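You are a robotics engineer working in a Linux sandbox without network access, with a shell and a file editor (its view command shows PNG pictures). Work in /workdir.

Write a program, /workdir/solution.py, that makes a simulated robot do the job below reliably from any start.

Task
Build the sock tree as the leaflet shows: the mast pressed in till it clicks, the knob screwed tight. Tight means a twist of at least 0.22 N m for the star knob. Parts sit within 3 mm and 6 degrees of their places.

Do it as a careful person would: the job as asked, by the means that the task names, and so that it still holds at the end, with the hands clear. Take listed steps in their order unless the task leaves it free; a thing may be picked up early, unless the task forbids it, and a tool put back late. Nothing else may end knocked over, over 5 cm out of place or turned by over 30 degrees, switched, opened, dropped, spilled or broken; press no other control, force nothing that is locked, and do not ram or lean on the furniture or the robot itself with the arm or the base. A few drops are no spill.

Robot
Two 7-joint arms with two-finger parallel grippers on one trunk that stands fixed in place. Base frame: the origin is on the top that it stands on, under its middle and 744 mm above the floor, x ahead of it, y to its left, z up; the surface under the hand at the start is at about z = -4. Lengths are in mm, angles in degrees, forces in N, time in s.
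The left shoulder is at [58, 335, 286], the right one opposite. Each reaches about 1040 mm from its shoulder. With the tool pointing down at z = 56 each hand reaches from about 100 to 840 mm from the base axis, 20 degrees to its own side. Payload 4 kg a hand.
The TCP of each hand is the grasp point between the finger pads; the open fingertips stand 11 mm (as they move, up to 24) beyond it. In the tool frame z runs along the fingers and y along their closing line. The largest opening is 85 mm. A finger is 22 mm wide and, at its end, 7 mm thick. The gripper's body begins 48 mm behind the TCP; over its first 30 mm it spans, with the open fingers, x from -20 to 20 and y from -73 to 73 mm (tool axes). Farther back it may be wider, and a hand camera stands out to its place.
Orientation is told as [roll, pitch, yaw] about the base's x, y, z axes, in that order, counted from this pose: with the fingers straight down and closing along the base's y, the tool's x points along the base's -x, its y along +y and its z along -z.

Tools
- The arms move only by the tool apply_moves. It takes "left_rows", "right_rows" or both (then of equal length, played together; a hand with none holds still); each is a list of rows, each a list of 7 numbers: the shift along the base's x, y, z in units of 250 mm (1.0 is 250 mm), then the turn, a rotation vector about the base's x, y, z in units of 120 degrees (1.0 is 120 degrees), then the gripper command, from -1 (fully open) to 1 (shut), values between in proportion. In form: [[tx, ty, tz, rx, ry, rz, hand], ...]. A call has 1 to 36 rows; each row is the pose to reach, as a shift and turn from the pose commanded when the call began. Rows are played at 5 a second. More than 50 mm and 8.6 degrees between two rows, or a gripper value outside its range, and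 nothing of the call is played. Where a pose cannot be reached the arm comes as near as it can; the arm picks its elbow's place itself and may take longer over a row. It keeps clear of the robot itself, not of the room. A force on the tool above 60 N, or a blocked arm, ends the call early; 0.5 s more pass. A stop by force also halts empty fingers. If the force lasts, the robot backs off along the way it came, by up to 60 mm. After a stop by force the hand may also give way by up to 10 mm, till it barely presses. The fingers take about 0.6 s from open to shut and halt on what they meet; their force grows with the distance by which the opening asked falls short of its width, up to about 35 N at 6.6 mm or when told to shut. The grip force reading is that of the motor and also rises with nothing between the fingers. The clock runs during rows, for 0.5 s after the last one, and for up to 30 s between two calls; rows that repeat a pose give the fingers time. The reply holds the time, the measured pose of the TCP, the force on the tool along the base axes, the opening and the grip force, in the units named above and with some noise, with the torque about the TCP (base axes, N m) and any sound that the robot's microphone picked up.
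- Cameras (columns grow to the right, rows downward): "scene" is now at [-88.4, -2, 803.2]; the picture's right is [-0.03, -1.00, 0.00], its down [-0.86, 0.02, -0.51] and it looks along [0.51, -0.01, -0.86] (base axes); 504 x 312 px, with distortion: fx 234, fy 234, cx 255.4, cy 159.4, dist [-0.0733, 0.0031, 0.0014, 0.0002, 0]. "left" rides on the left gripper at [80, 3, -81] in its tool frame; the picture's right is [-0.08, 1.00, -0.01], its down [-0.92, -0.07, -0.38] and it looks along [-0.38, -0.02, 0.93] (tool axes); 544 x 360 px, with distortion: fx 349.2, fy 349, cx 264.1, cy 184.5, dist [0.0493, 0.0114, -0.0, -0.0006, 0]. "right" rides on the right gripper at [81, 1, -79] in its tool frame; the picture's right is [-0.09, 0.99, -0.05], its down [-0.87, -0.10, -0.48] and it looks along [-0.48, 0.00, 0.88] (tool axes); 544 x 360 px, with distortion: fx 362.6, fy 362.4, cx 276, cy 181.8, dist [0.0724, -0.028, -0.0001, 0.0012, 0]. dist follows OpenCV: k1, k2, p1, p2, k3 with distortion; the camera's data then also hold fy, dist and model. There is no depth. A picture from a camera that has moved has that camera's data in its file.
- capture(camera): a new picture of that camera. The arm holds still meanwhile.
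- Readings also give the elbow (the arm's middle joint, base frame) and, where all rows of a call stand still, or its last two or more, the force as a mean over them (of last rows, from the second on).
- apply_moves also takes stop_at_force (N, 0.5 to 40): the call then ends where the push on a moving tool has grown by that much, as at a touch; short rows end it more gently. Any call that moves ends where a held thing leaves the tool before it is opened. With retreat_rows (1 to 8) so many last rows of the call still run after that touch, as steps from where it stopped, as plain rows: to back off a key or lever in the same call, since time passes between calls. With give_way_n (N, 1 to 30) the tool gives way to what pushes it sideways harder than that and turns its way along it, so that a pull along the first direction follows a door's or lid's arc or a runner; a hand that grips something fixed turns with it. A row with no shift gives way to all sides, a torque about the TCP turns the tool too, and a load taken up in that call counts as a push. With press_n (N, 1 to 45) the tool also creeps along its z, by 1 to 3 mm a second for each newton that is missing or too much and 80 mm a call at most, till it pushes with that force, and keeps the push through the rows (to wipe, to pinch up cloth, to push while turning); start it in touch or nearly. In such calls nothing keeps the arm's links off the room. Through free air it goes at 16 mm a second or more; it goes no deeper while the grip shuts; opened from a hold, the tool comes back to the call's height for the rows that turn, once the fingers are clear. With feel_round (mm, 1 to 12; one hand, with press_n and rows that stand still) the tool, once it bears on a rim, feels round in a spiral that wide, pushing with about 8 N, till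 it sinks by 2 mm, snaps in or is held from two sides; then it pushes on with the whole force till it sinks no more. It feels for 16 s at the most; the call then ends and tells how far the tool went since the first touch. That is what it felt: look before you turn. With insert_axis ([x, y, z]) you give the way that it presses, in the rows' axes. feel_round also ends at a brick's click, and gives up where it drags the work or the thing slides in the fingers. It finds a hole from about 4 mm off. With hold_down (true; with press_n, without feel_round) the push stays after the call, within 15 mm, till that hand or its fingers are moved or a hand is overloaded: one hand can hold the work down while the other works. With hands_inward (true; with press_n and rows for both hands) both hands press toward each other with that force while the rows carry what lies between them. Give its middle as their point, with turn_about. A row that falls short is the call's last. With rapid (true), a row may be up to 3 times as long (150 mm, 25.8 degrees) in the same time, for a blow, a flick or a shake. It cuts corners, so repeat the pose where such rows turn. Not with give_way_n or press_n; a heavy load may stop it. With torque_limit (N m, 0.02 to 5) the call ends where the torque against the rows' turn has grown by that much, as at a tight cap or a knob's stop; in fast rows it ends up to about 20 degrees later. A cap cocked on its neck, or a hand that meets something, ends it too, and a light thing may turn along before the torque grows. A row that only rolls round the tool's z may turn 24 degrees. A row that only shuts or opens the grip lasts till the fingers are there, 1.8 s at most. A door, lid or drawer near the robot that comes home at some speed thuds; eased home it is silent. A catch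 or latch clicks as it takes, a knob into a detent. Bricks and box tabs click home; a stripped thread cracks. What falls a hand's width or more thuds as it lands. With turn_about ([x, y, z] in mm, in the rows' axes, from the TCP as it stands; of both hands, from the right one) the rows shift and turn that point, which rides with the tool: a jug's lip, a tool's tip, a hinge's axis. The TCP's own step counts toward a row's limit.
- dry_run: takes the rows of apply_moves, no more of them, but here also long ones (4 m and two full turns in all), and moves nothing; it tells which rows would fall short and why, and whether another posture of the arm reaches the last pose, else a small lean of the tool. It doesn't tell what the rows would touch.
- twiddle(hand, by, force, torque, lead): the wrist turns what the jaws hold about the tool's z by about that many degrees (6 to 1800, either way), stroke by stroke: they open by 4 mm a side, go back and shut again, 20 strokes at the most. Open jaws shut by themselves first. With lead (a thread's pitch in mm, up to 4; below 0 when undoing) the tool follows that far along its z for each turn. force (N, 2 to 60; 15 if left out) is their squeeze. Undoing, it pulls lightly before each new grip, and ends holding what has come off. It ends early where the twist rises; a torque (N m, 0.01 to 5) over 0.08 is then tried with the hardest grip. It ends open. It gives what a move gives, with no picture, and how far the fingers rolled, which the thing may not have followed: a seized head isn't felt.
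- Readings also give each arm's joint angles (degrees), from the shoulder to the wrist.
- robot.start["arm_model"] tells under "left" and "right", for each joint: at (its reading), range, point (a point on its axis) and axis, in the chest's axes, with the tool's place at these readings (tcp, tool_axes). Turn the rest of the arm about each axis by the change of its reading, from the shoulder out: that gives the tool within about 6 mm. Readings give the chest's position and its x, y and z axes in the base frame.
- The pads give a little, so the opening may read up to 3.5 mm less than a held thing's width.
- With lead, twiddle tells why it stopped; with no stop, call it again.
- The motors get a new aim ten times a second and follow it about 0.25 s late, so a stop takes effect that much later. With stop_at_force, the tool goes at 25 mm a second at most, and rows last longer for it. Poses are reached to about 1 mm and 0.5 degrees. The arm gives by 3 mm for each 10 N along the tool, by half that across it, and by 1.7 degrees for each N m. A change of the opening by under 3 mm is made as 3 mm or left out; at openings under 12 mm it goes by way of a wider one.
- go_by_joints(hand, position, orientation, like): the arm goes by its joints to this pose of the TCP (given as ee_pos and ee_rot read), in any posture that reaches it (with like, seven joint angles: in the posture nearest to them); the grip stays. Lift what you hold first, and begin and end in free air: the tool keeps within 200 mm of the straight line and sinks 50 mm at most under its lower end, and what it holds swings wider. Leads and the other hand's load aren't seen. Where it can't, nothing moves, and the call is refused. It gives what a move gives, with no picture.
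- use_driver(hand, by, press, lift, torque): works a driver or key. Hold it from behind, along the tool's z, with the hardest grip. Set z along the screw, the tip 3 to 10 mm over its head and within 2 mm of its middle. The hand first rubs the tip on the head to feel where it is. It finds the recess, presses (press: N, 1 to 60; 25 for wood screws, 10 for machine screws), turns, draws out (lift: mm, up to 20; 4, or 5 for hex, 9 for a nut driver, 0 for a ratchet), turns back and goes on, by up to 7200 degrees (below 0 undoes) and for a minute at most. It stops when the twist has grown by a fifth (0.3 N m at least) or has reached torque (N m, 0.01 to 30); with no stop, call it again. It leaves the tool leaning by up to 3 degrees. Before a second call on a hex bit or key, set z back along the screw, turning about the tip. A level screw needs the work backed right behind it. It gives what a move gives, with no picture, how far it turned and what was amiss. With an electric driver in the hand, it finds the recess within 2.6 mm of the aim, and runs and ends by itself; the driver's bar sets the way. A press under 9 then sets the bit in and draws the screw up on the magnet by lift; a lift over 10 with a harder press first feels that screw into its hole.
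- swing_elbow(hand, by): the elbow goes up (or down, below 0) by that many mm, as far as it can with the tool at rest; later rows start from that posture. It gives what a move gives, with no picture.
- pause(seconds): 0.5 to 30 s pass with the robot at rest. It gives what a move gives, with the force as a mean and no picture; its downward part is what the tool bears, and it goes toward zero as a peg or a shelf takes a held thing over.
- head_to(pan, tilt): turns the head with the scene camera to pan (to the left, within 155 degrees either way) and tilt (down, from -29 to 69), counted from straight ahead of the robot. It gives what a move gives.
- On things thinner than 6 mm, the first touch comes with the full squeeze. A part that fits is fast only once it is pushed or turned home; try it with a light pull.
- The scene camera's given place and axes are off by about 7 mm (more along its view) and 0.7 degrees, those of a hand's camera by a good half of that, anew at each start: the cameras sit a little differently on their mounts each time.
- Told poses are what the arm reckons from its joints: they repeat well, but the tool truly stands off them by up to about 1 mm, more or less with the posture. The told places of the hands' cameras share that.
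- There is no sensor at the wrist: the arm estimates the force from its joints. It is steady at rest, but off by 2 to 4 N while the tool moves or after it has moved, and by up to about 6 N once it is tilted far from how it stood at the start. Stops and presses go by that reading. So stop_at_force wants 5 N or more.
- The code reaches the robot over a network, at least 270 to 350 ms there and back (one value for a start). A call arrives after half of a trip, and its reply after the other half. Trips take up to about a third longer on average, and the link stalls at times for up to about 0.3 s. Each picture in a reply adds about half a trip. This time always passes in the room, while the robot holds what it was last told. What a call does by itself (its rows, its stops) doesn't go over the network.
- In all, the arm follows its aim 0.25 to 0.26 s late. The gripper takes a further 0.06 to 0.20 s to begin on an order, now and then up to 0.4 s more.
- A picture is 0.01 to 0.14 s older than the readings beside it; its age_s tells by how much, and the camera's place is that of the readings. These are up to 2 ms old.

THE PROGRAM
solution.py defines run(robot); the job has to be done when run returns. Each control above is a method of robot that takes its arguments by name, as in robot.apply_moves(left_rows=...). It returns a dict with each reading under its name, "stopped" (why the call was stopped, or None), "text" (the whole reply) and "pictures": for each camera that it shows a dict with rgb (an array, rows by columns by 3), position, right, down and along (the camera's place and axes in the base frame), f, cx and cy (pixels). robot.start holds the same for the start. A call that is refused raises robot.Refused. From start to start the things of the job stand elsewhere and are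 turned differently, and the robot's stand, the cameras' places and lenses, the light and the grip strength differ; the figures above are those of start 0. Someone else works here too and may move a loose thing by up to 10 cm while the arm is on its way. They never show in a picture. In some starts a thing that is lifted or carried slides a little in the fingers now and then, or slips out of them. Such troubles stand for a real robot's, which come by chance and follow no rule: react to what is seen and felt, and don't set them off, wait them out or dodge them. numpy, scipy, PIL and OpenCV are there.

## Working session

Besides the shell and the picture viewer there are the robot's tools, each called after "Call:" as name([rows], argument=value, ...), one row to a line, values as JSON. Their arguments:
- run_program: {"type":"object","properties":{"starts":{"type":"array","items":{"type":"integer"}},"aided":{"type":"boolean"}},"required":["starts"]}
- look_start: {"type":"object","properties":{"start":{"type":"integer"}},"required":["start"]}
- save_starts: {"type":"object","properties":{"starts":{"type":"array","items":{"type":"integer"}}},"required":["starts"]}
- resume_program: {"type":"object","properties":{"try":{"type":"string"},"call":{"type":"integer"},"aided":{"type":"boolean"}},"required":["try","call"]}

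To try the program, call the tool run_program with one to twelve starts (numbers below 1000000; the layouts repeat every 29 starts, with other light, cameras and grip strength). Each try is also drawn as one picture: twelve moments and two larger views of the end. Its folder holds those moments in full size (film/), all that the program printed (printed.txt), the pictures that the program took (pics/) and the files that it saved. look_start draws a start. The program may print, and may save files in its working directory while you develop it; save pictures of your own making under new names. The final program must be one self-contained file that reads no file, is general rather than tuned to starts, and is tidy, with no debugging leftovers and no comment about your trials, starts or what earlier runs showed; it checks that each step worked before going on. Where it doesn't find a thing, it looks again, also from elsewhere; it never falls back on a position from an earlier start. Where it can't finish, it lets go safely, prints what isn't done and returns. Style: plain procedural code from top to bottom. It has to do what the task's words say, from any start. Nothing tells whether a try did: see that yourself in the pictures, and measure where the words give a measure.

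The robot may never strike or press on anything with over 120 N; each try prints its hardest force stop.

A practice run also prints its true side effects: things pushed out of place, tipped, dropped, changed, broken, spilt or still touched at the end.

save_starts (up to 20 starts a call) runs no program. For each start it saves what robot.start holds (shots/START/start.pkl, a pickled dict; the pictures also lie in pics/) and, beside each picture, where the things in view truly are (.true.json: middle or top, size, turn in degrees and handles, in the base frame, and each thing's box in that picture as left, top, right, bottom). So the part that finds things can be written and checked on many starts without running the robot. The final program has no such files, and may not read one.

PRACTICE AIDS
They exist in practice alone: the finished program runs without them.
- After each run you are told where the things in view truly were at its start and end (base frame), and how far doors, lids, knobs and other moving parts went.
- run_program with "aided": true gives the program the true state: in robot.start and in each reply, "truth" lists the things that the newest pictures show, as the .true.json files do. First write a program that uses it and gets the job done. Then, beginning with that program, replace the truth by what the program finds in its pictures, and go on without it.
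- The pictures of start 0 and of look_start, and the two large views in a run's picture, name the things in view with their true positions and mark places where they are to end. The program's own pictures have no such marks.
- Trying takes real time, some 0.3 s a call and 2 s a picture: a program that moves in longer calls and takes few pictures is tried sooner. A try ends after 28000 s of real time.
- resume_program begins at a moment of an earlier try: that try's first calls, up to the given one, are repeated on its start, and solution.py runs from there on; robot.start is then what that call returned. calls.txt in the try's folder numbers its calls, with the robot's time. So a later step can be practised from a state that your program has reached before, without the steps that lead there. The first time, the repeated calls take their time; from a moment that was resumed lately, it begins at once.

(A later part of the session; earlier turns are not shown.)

View /workdir/tmp/a.png

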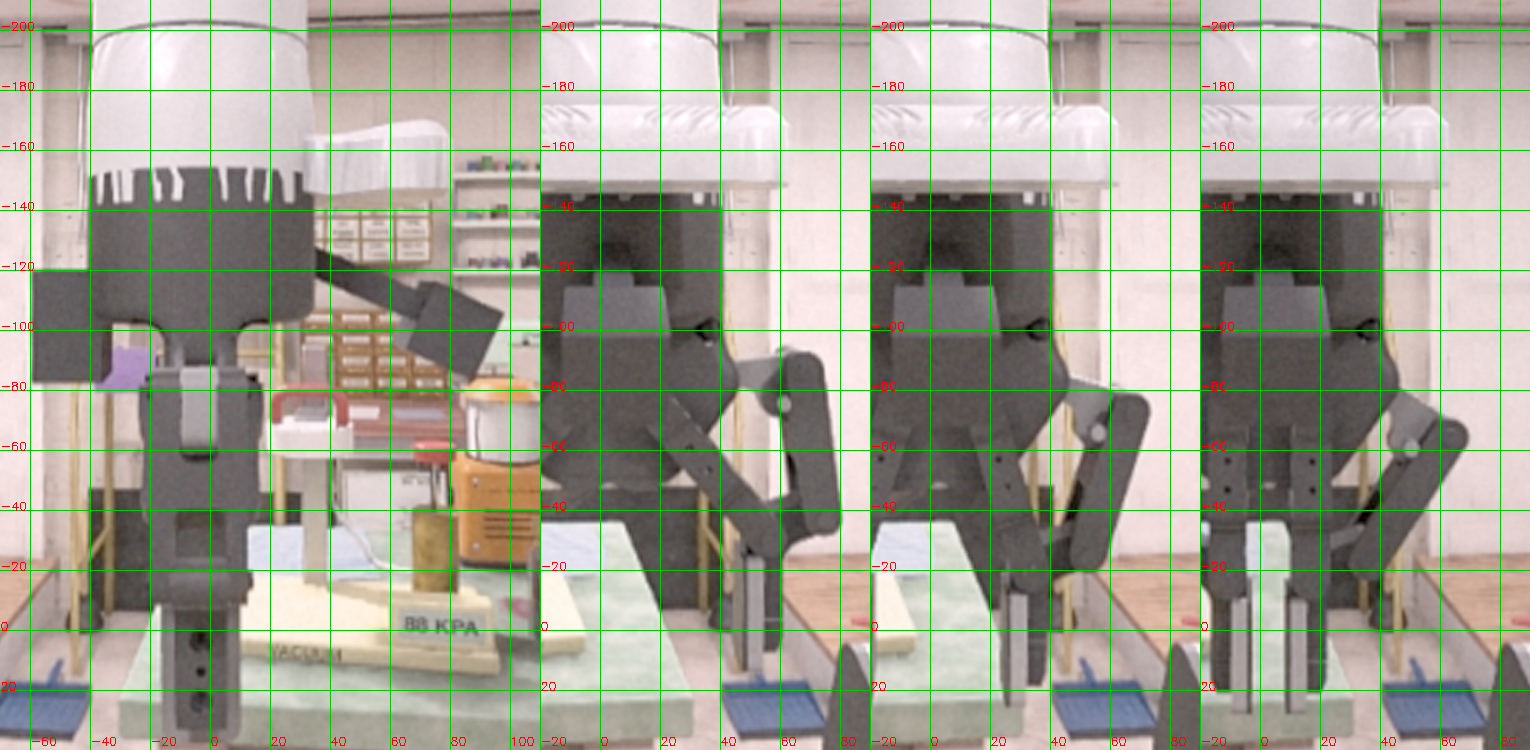

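```bash
mkdir -p /workdir/src && cd /workdir && cat > src/a_base.py <<'E'
"""Builds the sock tree: mast into the foot, then hub, four drying arms, clamp disc and star knob.

Lengths are in mm and angles in degrees. A pose is a 4 x 4 matrix. A box is a 4 x 4 matrix too:
its columns are its three half edges and its middle.
"""
import itertools

import cv2
import numpy as np
from scipy.spatial import ConvexHull
from scipy.spatial.transform import Rotation

HANDS = ("left", "right")
OTHER = {"left": "right", "right": "left"}
SIDE = {"left": 1, "right": -1}
X, Y, Z = np.eye(3)
DOWN = np.diag([-1.0, 1.0, -1.0, 1.0])      # the tool with its fingers straight down
WIDE = 85.0                                 # the largest opening

RIG = {}        # the robot, its arm model and its newest readings
MOUNT = {}      # hand: the pose of its camera in the tool frame
JAWS = {}       # hand: the opening last asked for
HELD = {}       # hand: the name of the part that it holds and that part's pose in the tool frame
SITE = {}       # the kit's scale, the height of board and table, and what stands fixed
PLACE = {}      # part: its pose as last seen
BUILT = {}      # part that is in the tree: its pose in the foot's frame


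# ---------------------------------------------------------------- geometry

def norm(v):
    return np.linalg.norm(v, axis=-1)


def unit(v):
    v = np.asarray(v, float)
    return v / np.maximum(norm(v), 1e-9)[..., None]


def dot(a, b):
    return (a * b).sum(-1)


def across(v, axis):
    """What is left of v without its part along a unit axis."""
    return v - dot(v, axis)[..., None] * axis


def angle(a, b):
    return np.degrees(np.arccos(np.clip(dot(unit(a), unit(b)), -1, 1)))


def heading(degrees):
    return np.array([np.cos(np.radians(degrees)), np.sin(np.radians(degrees)), 0.0])


def pose(at=(0, 0, 0), turn=(0, 0, 0)):
    """A pose from a place and a rotation vector."""
    result = np.eye(4)
    result[:3, :3] = cv2.Rodrigues(np.radians(np.asarray(turn, float)))[0]
    result[:3, 3] = at
    return result


def frame(at, z, x):
    """A pose with the given z axis and an x axis as near to the given one as can be."""
    result = pose(at)
    z = unit(z)
    x = unit(across(np.asarray(x, float), z))
    result[:3, :3] = np.array([x, np.cross(z, x), z]).T
    return result


def inv(a):
    return np.linalg.inv(a)


def shifted(a, by):
    return pose(by) @ a


def carry(a, points):
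    return np.asarray(points, float) @ a[:3, :3].T + a[:3, 3]


def turn_between(a, b):
    """The rotation vector, in the base's axes, that takes pose a to pose b."""
    return Rotation.from_matrix(b[:3, :3] @ a[:3, :3].T).as_rotvec(degrees=True)


def box(x, y, z):
    """The box that spans these three ranges."""
    ranges = np.array([x, y, z], float)
    result = np.diag([*np.abs(ranges[:, 1] - ranges[:, 0]) / 2, 1])
    result[:3, 3] = ranges.mean(1)
    return result


def beam(a, b, half_x, half_y, x=X):
    """The box round the line from a to b."""
    along = np.subtract(b, a)
    return frame(a, along, x) @ box((-half_x, half_x), (-half_y, half_y), (0, norm(along)))


def gaps(movers, others, most=40.0):
    """For each set of boxes in movers, its least distance from the other boxes (below 0: overlap)."""
    a = movers.reshape(-1, 4, 4)
    spread_a, spread_b = np.abs(a[:, :3, :3]).sum(2), np.abs(others[:, :3, :3]).sum(2)
    apart = np.abs(a[:, None, :3, 3] - others[None, :, :3, 3]) - spread_a[:, None] - spread_b[None]
    i, j = np.nonzero(apart.max(2) < most)
    halves = np.concatenate([a[i, :3, :3], others[j, :3, :3]], 2)
    faces = unit(halves.transpose(0, 2, 1))
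    skew = np.cross(faces[:, :3, None], faces[:, None, 3:]).reshape(-1, 9, 3)
    axes = np.concatenate([faces, unit(skew + 1e-7)], 1)
    between = np.abs(dot(axes, (a[i, :3, 3] - others[j, :3, 3])[:, None]))
    result = np.full(len(a), most)
    np.minimum.at(result, i, (between - np.abs(axes @ halves).sum(2)).max(1))
    return result.reshape(movers.shape[:-2]).min(-1)


E
cat > src/d_move.py <<'E'
# ---------------------------------------------------------------- the robot's own shape and reach

def fingertip(opening):
    """How far the fingertips stand beyond the TCP."""
    return np.sqrt(57.0 ** 2 - (opening / 2 - 6) ** 2) - 32.8


def finger_boxes(opening):
    tip, inner, boxes = fingertip(opening), opening / 2, []
    for s in (1, -1):
        boxes += [box((-11, 11), (s * inner, s * (inner + 7)), (tip - 38, tip)),
                  box((-9, 9), (s * (inner + 7), s * (inner + 13)), (tip - 38, tip - 6)),
                  box((-18, 18), (s * (inner + 1), s * (inner + 32)), (tip - 58, tip - 37)),
                  beam((0, s * (inner + 25), tip - 46), (0, s * (60 + inner / 6), -72 - inner / 2), 20, 8)]
    return np.array(boxes)


def hand_boxes(opening):
    """Fingers, palm, body, camera, wrist collar and wrist, in the tool frame."""
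    return np.array([*finger_boxes(opening),
                     box((-20, 20), (-42, 42), (-85, -47)), box((-58, 40), (-42, 42), (-145, -80)),
                     box((60, 102), (-22, 22), (-122, -76)), box((0, 80), (-48, 48), (-172, -144)),
                     box((-42, 42), (-42, 42), (-260, -145)), box((-55, 55), (-55, 55), (-355, -260))])


def joint_frames(hand, joints):
    """The tool's pose, and each joint's axis and point, at these joint angles."""
    model = RIG["arm_model"][hand]
    chain = pose(RIG["chest position"])
    axes, points = np.zeros((7, 3)), np.zeros((7, 3))
    for i, (axis, point, by) in enumerate(zip(model["axis"], model["point"], joints - model["at"])):
        axes[i], points[i] = chain[:3, :3] @ axis, carry(chain, point)
        step = pose(turn=np.multiply(axis, by))
        step[:3, 3] = point - step[:3, :3] @ point
        chain = chain @ step
    tool = pose(model["tcp"])
    tool[:3, :3] = np.transpose(model["tool_axes"])
    return chain @ tool, axes, points


def link_boxes(axes, points):
    return [beam(points[1], points[3], 62, 52, axes[3]), beam(points[3], points[5], 55, 45, axes[3])]


def shoulder(hand):
    return np.array([60.0, 330.0 * SIDE[hand], 286.0])


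def strain(hand, tools):
    """How awkward tool poses are with the elbow up: 0 is easy, 100 or more is out of reach."""
    z, x = tools[..., :3, 2], tools[..., :3, 0]
    span = tools[..., :3, 3] - 310 * z - shoulder(hand)
    far = norm(span)
    lead = np.minimum((421 ** 2 - 314 ** 2 + far ** 2) / (2 * far), 420)[..., None]
    upper = lead * unit(span) + np.sqrt(421 ** 2 - lead ** 2) * unit(across(Z, unit(span)))
    fore = unit(span - upper)
    bend = angle(fore, z)
    twist = angle(across(z, fore), -across(upper, fore))
    roll = angle(x, across(fore, z))
    shares = np.array([(far - 670) / 57, (320 - far) / 60, (bend - 98) / 15, (45 - bend) / 23,
                       (twist - 80) / 45, (roll - 130) / 36])
    return (np.clip(shares, 0, 1) ** 2).sum(0) + 100.0 * (shares.max(0) > 1)


def follow(hand, path, joints):
    """Follows a path with the least joint motion, as the arm does.

    Gives the last joint angles and the links' boxes on the way, or None where the arm cannot follow.
    """
    low, high = np.transpose(RIG["arm_model"][hand]["range"])
    low, high = np.minimum(low + 3, joints - 0.5), np.maximum(high - 3, joints + 0.5)
    tool, axes, points = joint_frames(hand, joints)
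    links = []
    for goal in path:
        before = joints
        for _ in range(2):
            turn = cv2.Rodrigues(goal[:3, :3] @ tool[:3, :3].T)[0].ravel()
            miss = np.concatenate([goal[:3, 3] - tool[:3, 3], 200 * turn])
            slope = np.vstack([np.cross(axes, tool[:3, 3] - points).T, 200 * axes.T])
            joints = joints + np.degrees(slope.T @ np.linalg.solve(slope @ slope.T + 9 * np.eye(6), miss))
            tool, axes, points = joint_frames(hand, joints)
        if (norm(goal[:3, 3] - tool[:3, 3]) > 2 or np.abs(joints - before).max() > 30
                or (joints < low).any() or (joints > high).any()):
            return None
        links.append(link_boxes(axes, points))
    return joints, np.array(links)


# ---------------------------------------------------------------- moving

def call(control, **arguments):
    reply = getattr(RIG["robot"], control)(**arguments)
    RIG.update(reply)
    return reply


def tool_pose(hand):
    result = pose(RIG[hand + "_ee_pos"])
    result[:3, :3] = Rotation.from_euler("xyz", RIG[hand + "_ee_rot"], degrees=True).as_matrix()
    return result @ DOWN


def joints_of(hand):
    return np.array(RIG[hand + "_joint angles"], float)


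def opening_of(hand):
    return float(np.clip(RIG[hand + "_opening"], 0, WIDE))


def row(hand, shift=(0, 0, 0), turn=(0, 0, 0)):
    return [*map(float, np.divide(shift, 250)), *map(float, np.divide(turn, 120)), 1 - 2 * JAWS[hand] / WIDE]


def play(hand, rows, **options):
    return call("apply_moves", **{hand + "_rows": rows}, **options)


def set_jaws(hand, opening):
    JAWS[hand] = float(np.clip(opening, 0, WIDE))
    play(hand, [row(hand)])


def lean_and_yaw(tool):
    """A tool pose as six numbers: its place, its lean from straight down and its yaw."""
    lean = unit(np.cross(-Z, tool[:3, 2])) * angle(-Z, tool[:3, 2])
    level = pose(turn=-lean) @ tool @ DOWN
    return np.array([*tool[:3, 3], *lean[:2], np.degrees(np.arctan2(level[1, 0], level[0, 0]))])


def tool_from(six):
    return pose(six[:3], (six[3], six[4], 0)) @ pose(turn=Z * six[5]) @ DOWN


def through(stations, step):
    """The tool poses, one for each row, on straight legs between stations of six numbers each."""
    path = []
    for a, b in zip(stations, stations[1:]):
        samples = [tool_from(a + (b - a) * share) for share in (0, 0.01, 0.5, 0.51, 0.99, 1)]
        turn = 100 * max(norm(turn_between(samples[k], samples[k + 1])) for k in (0, 2, 4))
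        count = int(np.ceil(max(norm(b[:3] - a[:3]) / step, turn / 8.2)))
        path += [tool_from(a + (b - a) * k / count) for k in range(1, count + 1)]
    return path or [tool_from(stations[-1])]


def line(start, goal, step):
    a, b = lean_and_yaw(start), lean_and_yaw(goal)
    b[5] = a[5] + (b[5] - a[5] + 180) % 360 - 180
    return through([a, b], step)


def drive(hand, path, **options):
    """Plays a path; tells whether it ran to its end."""
    start = tool_pose(hand)
    for first in range(0, len(path), 36):
        part = path[first:first + 36]
        rows = [row(hand, goal[:3, 3] - start[:3, 3], turn_between(start, goal)) for goal in part]
        if play(hand, rows, **options)["stopped"]:
            return False
        start = part[-1]
    return True


def slide(hand, goal, step=25.0, **options):
    """A short straight move that comes to rest."""
    return drive(hand, line(tool_pose(hand), goal, step) + [goal], **options)


def load_boxes(hand):
    """The hand and what it holds, in the tool frame."""
    boxes = hand_boxes(opening_of(hand))
    if hand in HELD:
        name, seat = HELD[hand]
        boxes = np.concatenate([boxes, seat @ shape(name)["boxes"]])
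    return boxes


def room_boxes(without=()):
    """What stands fixed and the parts that no hand holds."""
    held = [name for name, _ in HELD.values()]
    parts = [at @ shape(name)["boxes"] for name, at in PLACE.items() if name not in (*without, *held)]
    return np.concatenate([*SITE["fixed"].values(), *parts])


def obstacles(hand, without=()):
    other = OTHER[hand]
    links = link_boxes(*joint_frames(other, joints_of(other))[1:])
    return np.concatenate([room_boxes(without), tool_pose(other) @ load_boxes(other), links])


def within_reach(hand, six):
    """The station drawn toward the shoulder, or off it, at the same height till the wrist gets there."""
    span = carry(tool_from(six), -310 * Z) - shoulder(hand)
    level = norm(span[:2])
    wanted = np.clip(level, 300, np.sqrt(max(705 ** 2 - span[2] ** 2, 300 ** 2)))
    return six + np.r_[span[:2] * (wanted / level - 1), np.zeros(4)]


def ways(hand, start, goal):
    """Lists of stations from start to goal, the low and direct ones first."""
    a, b = lean_and_yaw(start), lean_and_yaw(goal)
    short = (b[5] - a[5] + 180) % 360 - 180
    top = max(a[2], b[2])
    heights = [top] + [height for height in (110, 170, 240, 310, 380) if height > top + 20]
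    ends = [np.r_[b[:5], a[5] + turn] for turn in (short, short - np.copysign(360, short))]
    for b in ends:
        yield [a, b]
        for height in heights:
            yield [a, *(within_reach(hand, np.r_[end[:2], height, end[3:]]) for end in (a, b)), b]
    random = np.random.default_rng(0)
    for trial in range(40):
        b, height = ends[trial % 2], random.choice(heights)
        middle = (a + b) / 2 * [1, 1, 0, 0.3, 0.3, 1] + random.normal(0, (100, 100, 0, 10, 10, 30))
        stations = [within_reach(hand, np.r_[six[:2], height, six[3:]]) for six in (a, middle, b)]
        yield [a, *stations, b]


def route(hand, goal, onward=None):
    """A clear path to the goal from which the arm can go straight on to a further pose, or None."""
    start, load, others = tool_pose(hand), load_boxes(hand), obstacles(hand)
    first, last = gaps(np.array([start @ load, goal @ load]), others)
    if last < 2:
        return None
    tail = [] if onward is None else line(goal, onward, 30)
    for stations in ways(hand, start, goal):
        path = through(stations, 32 if hand in HELD else 45)
        fine = np.array(through(stations, 15))
        needed = np.minimum(first + 0.15 * norm(fine[:, :3, 3] - start[:3, 3]),
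                            last + 0.15 * norm(fine[:, :3, 3] - goal[:3, 3]))
        if (gaps(fine[:, None] @ load, others, 20.0) < np.minimum(needed - 1.5, 18)).any():
            continue
        followed = follow(hand, path + tail, joints_of(hand))
        if followed and gaps(followed[1][:, 1:], others).min() > 8:
            return path
    return None


def lift_elbow(hand):
    """Brings the elbow up again when it has drifted to one side."""
    span = unit(carry(tool_pose(hand), -310 * Z) - shoulder(hand))
    if angle(across(RIG[hand + "_elbow"] - shoulder(hand), span), across(Z, span)) > 28:
        try:
            call("swing_elbow", hand=hand, by=200)
        except RIG["robot"].Refused:
            pass


def travel(hand, goal, onward=None):
    """Goes to the goal through free air; tells whether it got there."""
    path = route(hand, goal, onward)
    if path is None:
        lift_elbow(hand)
        path = route(hand, goal, onward)
    if path is None or not drive(hand, path + [goal]):
        return False
    here = tool_pose(hand)
    return norm(here[:3, 3] - goal[:3, 3]) < 5 and norm(turn_between(here, goal)) < 3


def park(hand):
    """Takes an empty hand up and out to its own side."""
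    goal = tool_from([430, 450 * SIDE[hand], 340, 0, 0, 170 * SIDE[hand]])
    if norm(tool_pose(hand)[:3, 3] - goal[:3, 3]) > 10:
        travel(hand, goal)
        lift_elbow(hand)


E
cat > src/b_shapes.py <<'E'
# ---------------------------------------------------------------- the kit's shapes, at scale 1

E
cat > collect.py <<'E'
import pickle,time
TB={}
def shape(name): return TB[name]
def snap(h):
    c=dict(RIG['robot'].capture(camera=h)['pictures'][h]); c['hand']=h
    if h!='scene': c['tool']=tool_pose(h); c['opening']=opening_of(h)
    return c
def view_poses(hand,target,distance,sights,yaws=range(0,360,30)):
    out=[]
    for sight in sights:
        for yaw in yaws:
            out.append(frame(target-distance*sight,sight,heading(yaw))@pose(turn=(-4,0,0))@inv(MOUNT[hand]))
    return np.array(out)
def look(hands,target,distance,sights,avoid=(),yaws=range(0,360,30)):
    cands=[]
    for h in hands:
        P=view_poses(h,np.array(target,float),distance,[s for s in sights if all(angle(s,a)>24 for a in avoid)],yaws); here=tool_pose(h)
        if not len(P): continue
        st=strain(h,P)
        for p,s in zip(P,st):
            if s<100: cands.append((s+norm(turn_between(here,p))/90+norm(p[:3,3]-here[:3,3])/500+angle((p@MOUNT[h])[:3,2],-Z)/30,h,p))
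    cands.sort(key=lambda c:c[0])
    n=0
    for _,h,p in cands:
        if gaps((p@load_boxes(h))[None],obstacles(h))[0]<15: continue
        n+=1
        if n>5: break
        if travel(h,p): return snap(h)
        print('travel failed',h,lean_and_yaw(p).round(),RIG['stopped'],joints_of(h))
    print('no look',hands,target)
def sight(tilt,az): return -Z*np.cos(np.radians(tilt))+heading(az)*np.sin(np.radians(tilt))
def run(robot):
    RIG.update(robot.start,robot=robot)
    D={'start':robot.start}
    for h in HANDS:
        JAWS[h]=WIDE; c=robot.start['pictures'][h]
        MOUNT[h]=inv(tool_pose(h))@frame(c['position'],c['along'],c['right'])
    T=robot.start['truth']
    g=lambda n:[t for t in T if n in t['name']]
    P=lambda t:pose(t['centre'],Z*t['yaw'])
    b=g('board')[0]; l=g('leaflet')[0]; f=g('foot')[0]; zt=b['foot_top_z'][0]; zb=f['foot_top_z'][0]
    L=P(l); L[2,3]=zt
    if L[:3,1]@(np.array(b['centre'])-l['centre'])<0: L=L@pose(turn=Z*180)
    B=P(b); B[2,3]=zb
    if B[:3,0]@(np.array(b['centre'])-g('mast')[0]['centre'])<0: B=B@pose(turn=Z*180)
    SITE['fixed']={'t':np.array([box((-2000,2000),(-2000,2000),(-100,zb+35)),L@beam((0,96,0),(0,-40,268),215,6),L@box((-170,170),(-96,-30),(0,200)),box((-110,10),(-55,55),(0,900)),B@box((620,1500),(-1000,1000),(0,400)),box((10,110),(280,380),(0,200)),box((10,110),(-380,-280),(0,200))])}
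    t0=time.time()
    for h in HANDS: park(h)
    D['scene']=[snap('scene')]
    call('head_to',pan=0,tilt=55); D['scene'].append(snap('scene'))
    D['foot']=[];D['survey']=[];D['close']=[]
    fc=np.array(f['centre'])
    S0=[sight(0,0)]+[sight(t,a) for t in(15,28) for a in range(0,360,45)]
    for h in HANDS:
        az=np.degrees(np.arctan2(*(fc-shoulder(h))[1::-1]))
        for yaw,lean in((az+180-110,(30,az+70)),(az+180,(30,az)),(az+180+110,(30,az-70)),(az+180+60,(5,az+180))):
            R=tool_from([0,0,0,*(np.cross(-Z,heading(lean[1]))*lean[0])[:2],yaw])
            C=R@MOUNT[h]@pose(turn=(4,0,0)); p=shifted(R,fc-carry(C,Z*240))
            if travel(h,p): D['foot'].append(snap(h))
            else: print('calib view failed',h,yaw-az,strain(h,p))
        for u,v in ((100,-90),(100,90),(330,90),(330,-90)):
            c=look([h],carry(B,(-u*SIDE[h],v,0)),400,S0)
            if c: D['survey'].append(c)
        for t in (g('mast')+g('hub')+g('disc')+g('knob') if h=='left' else g('drying')):
            av=[]
            for k in range(2):
                c=look([h],t['centre'],250 if 'mast' in t['name'] else 215,S0,av)
                if c: c['of']=t; D['close'].append(c); av.append(unit(np.array(t['centre'])-c['position']))
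        park(h)
    pickle.dump(D,open('data.pkl','wb'))
    print('cpu',time.process_time(),'wall',time.time()-t0)
E
cat src/a_base.py src/d_move.py collect.py > solution.py
```

```text
(no output)
```

Call:
run_program(starts=[0,1,7], aided=true)

```text
start 0: the program ran to its end; ended at 122 s after 72 calls; force stops 0; side effects: none; picture: runs/008_start0/film.png
truly, at the start (base frame, mm): square hub middle [191.0, 72.0, 17.0], turned 134.0 degrees; drying arm middle [778.0, -155.0, 14.0], turned -8.0 degrees; drying arm middle [672.0, -101.0, 29.0], turned -119.0 degrees; drying arm middle [586.0, -52.0, 11.0], turned 58.0 degrees; drying arm middle [612.0, -83.0, 29.0], turned 50.0 degrees; clamp disc middle [109.0, 105.0, 14.0], turned -104.0 degrees; wooden mast middle [324.0, 105.0, 23.0], turned -126.0 degrees; star knob middle [256.0, 240.0, 16.0], turned -41.0 degrees; sock tree leaflet middle [249.0, -208.0, 129.0], turned 140.0 degrees; sock tree foot middle [445.0, -7.0, 27.0], turned 147.0 degrees; sock tree board middle [460.0, 17.0, 11.0], turned 147.0 degrees
truly, at the end (base frame, mm): square hub middle [191.0, 72.0, 17.0], turned 134.0 degrees; drying arm middle [778.0, -155.0, 14.0], turned -8.0 degrees; drying arm middle [672.0, -101.0, 29.0], turned -119.0 degrees; drying arm middle [586.0, -52.0, 11.0], turned 58.0 degrees; drying arm middle [612.0, -83.0, 29.0], turned 50.0 degrees; clamp disc middle [109.0, 105.0, 14.0], turned -104.0 degrees; wooden mast middle [324.0, 105.0, 23.0], turned -126.0 degrees; star knob middle [256.0, 240.0, 16.0], turned -41.0 degrees; sock tree leaflet middle [249.0, -208.0, 129.0], turned 140.0 degrees
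truly, parts that move: jar sealer head slides from 0 (shut) to 35 (open) mm: 0.2 at the start, 0.2 to 0.2 on the way, 0.2 at the end
cpu 2.434307512 wall 126.27342653274536

start 1: the program ran to its end; ended at 123 s after 71 calls; force stops 0; side effects: none; picture: runs/008_start1/film.png
truly, at the start (base frame, mm): square hub middle [394.0, 295.0, 14.0], turned -139.0 degrees; drying arm middle [404.0, -355.0, 25.0], turned -161.0 degrees; drying arm middle [438.0, -238.0, 8.0], turned -89.0 degrees; drying arm middle [534.0, -424.0, 1.0], turned -179.0 degrees; drying arm middle [524.0, -302.0, 8.0], turned 71.0 degrees; clamp disc middle [351.0, 193.0, 11.0], turned -70.0 degrees; wooden mast middle [455.0, 129.0, 19.0], turned 173.0 degrees; star knob middle [305.0, 313.0, 5.0], turned 68.0 degrees; sock tree board middle [440.0, -37.0, 8.0], turned 84.0 degrees; sock tree foot middle [411.0, -34.0, 24.0], turned 84.0 degrees; sock tree leaflet middle [166.0, 23.0, 126.0], turned 83.0 degrees
truly, at the end (base frame, mm): square hub middle [394.0, 295.0, 14.0], turned -139.0 degrees; drying arm middle [404.0, -355.0, 25.0], turned -161.0 degrees; drying arm middle [438.0, -238.0, 8.0], turned -89.0 degrees; drying arm middle [534.0, -424.0, 1.0], turned -179.0 degrees; drying arm middle [524.0, -302.0, 8.0], turned 71.0 degrees; clamp disc middle [351.0, 193.0, 11.0], turned -70.0 degrees; wooden mast middle [455.0, 129.0, 19.0], turned 173.0 degrees; star knob middle [305.0, 313.0, 5.0], turned 68.0 degrees; jar sealer middle [330.0, -803.0, 231.0], turned 170.0 degrees
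truly, parts that move: jar sealer head slides from 0 (shut) to 38 (open) mm: 0.3 at the start, 0.3 to 0.3 on the way, 0.3 at the end; jar sealer pump slides from 0 (shut) to 42 (open) mm: -0 at the start, -0 to -0 on the way, -0 at the end
cpu 2.531694154 wall 124.5315113067627

start 7: the program ran to its end; ended at 130 s after 72 calls; force stops 0; side effects: none; picture: runs/008_start7/film.png
truly, at the start (base frame, mm): square hub middle [765.0, -190.0, 12.0], turned 7.0 degrees; drying arm middle [174.0, -180.0, 6.0], turned 7.0 degrees; drying arm middle [267.0, -331.0, 6.0], turned 95.0 degrees; drying arm middle [357.0, -253.0, 6.0], turned 170.0 degrees; drying arm middle [329.0, -343.0, 3.0], turned 89.0 degrees; clamp disc middle [777.0, 7.0, 9.0], turned -142.0 degrees; wooden mast middle [659.0, -110.0, 18.0], turned 97.0 degrees; star knob middle [678.0, 57.0, 8.0], turned -165.0 degrees; sock tree leaflet middle [528.0, 162.0, 124.0], turned 4.0 degrees; sock tree foot middle [500.0, -120.0, 23.0], turned 7.0 degrees; sock tree board middle [503.0, -149.0, 6.0], turned 7.0 degrees
truly, at the end (base frame, mm): square hub middle [765.0, -190.0, 12.0], turned 7.0 degrees; drying arm middle [174.0, -180.0, 6.0], turned 7.0 degrees; drying arm middle [267.0, -331.0, 6.0], turned 95.0 degrees; drying arm middle [357.0, -253.0, 6.0], turned 170.0 degrees; drying arm middle [329.0, -343.0, 3.0], turned 89.0 degrees; clamp disc middle [777.0, 7.0, 9.0], turned -142.0 degrees; wooden mast middle [659.0, -110.0, 18.0], turned 97.0 degrees; star knob middle [678.0, 57.0, 8.0], turned -165.0 degrees; orange t-shirt middle [340.0, 621.0, 23.0], its own corners (two of the hem, then the upper outer ends) [[329.0, 638.0, 12.0], [326.0, 617.0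, -8.0], [402.0, 610.0, -8.0], [239.0, 584.0, -2.0]], the middle of its top edge [343.0, 559.0, -8.0], 19% lying open; sock tree leaflet middle [528.0, 162.0, 124.0], turned 4.0 degrees
cpu 2.57105064 wall 132.97619581222534
```

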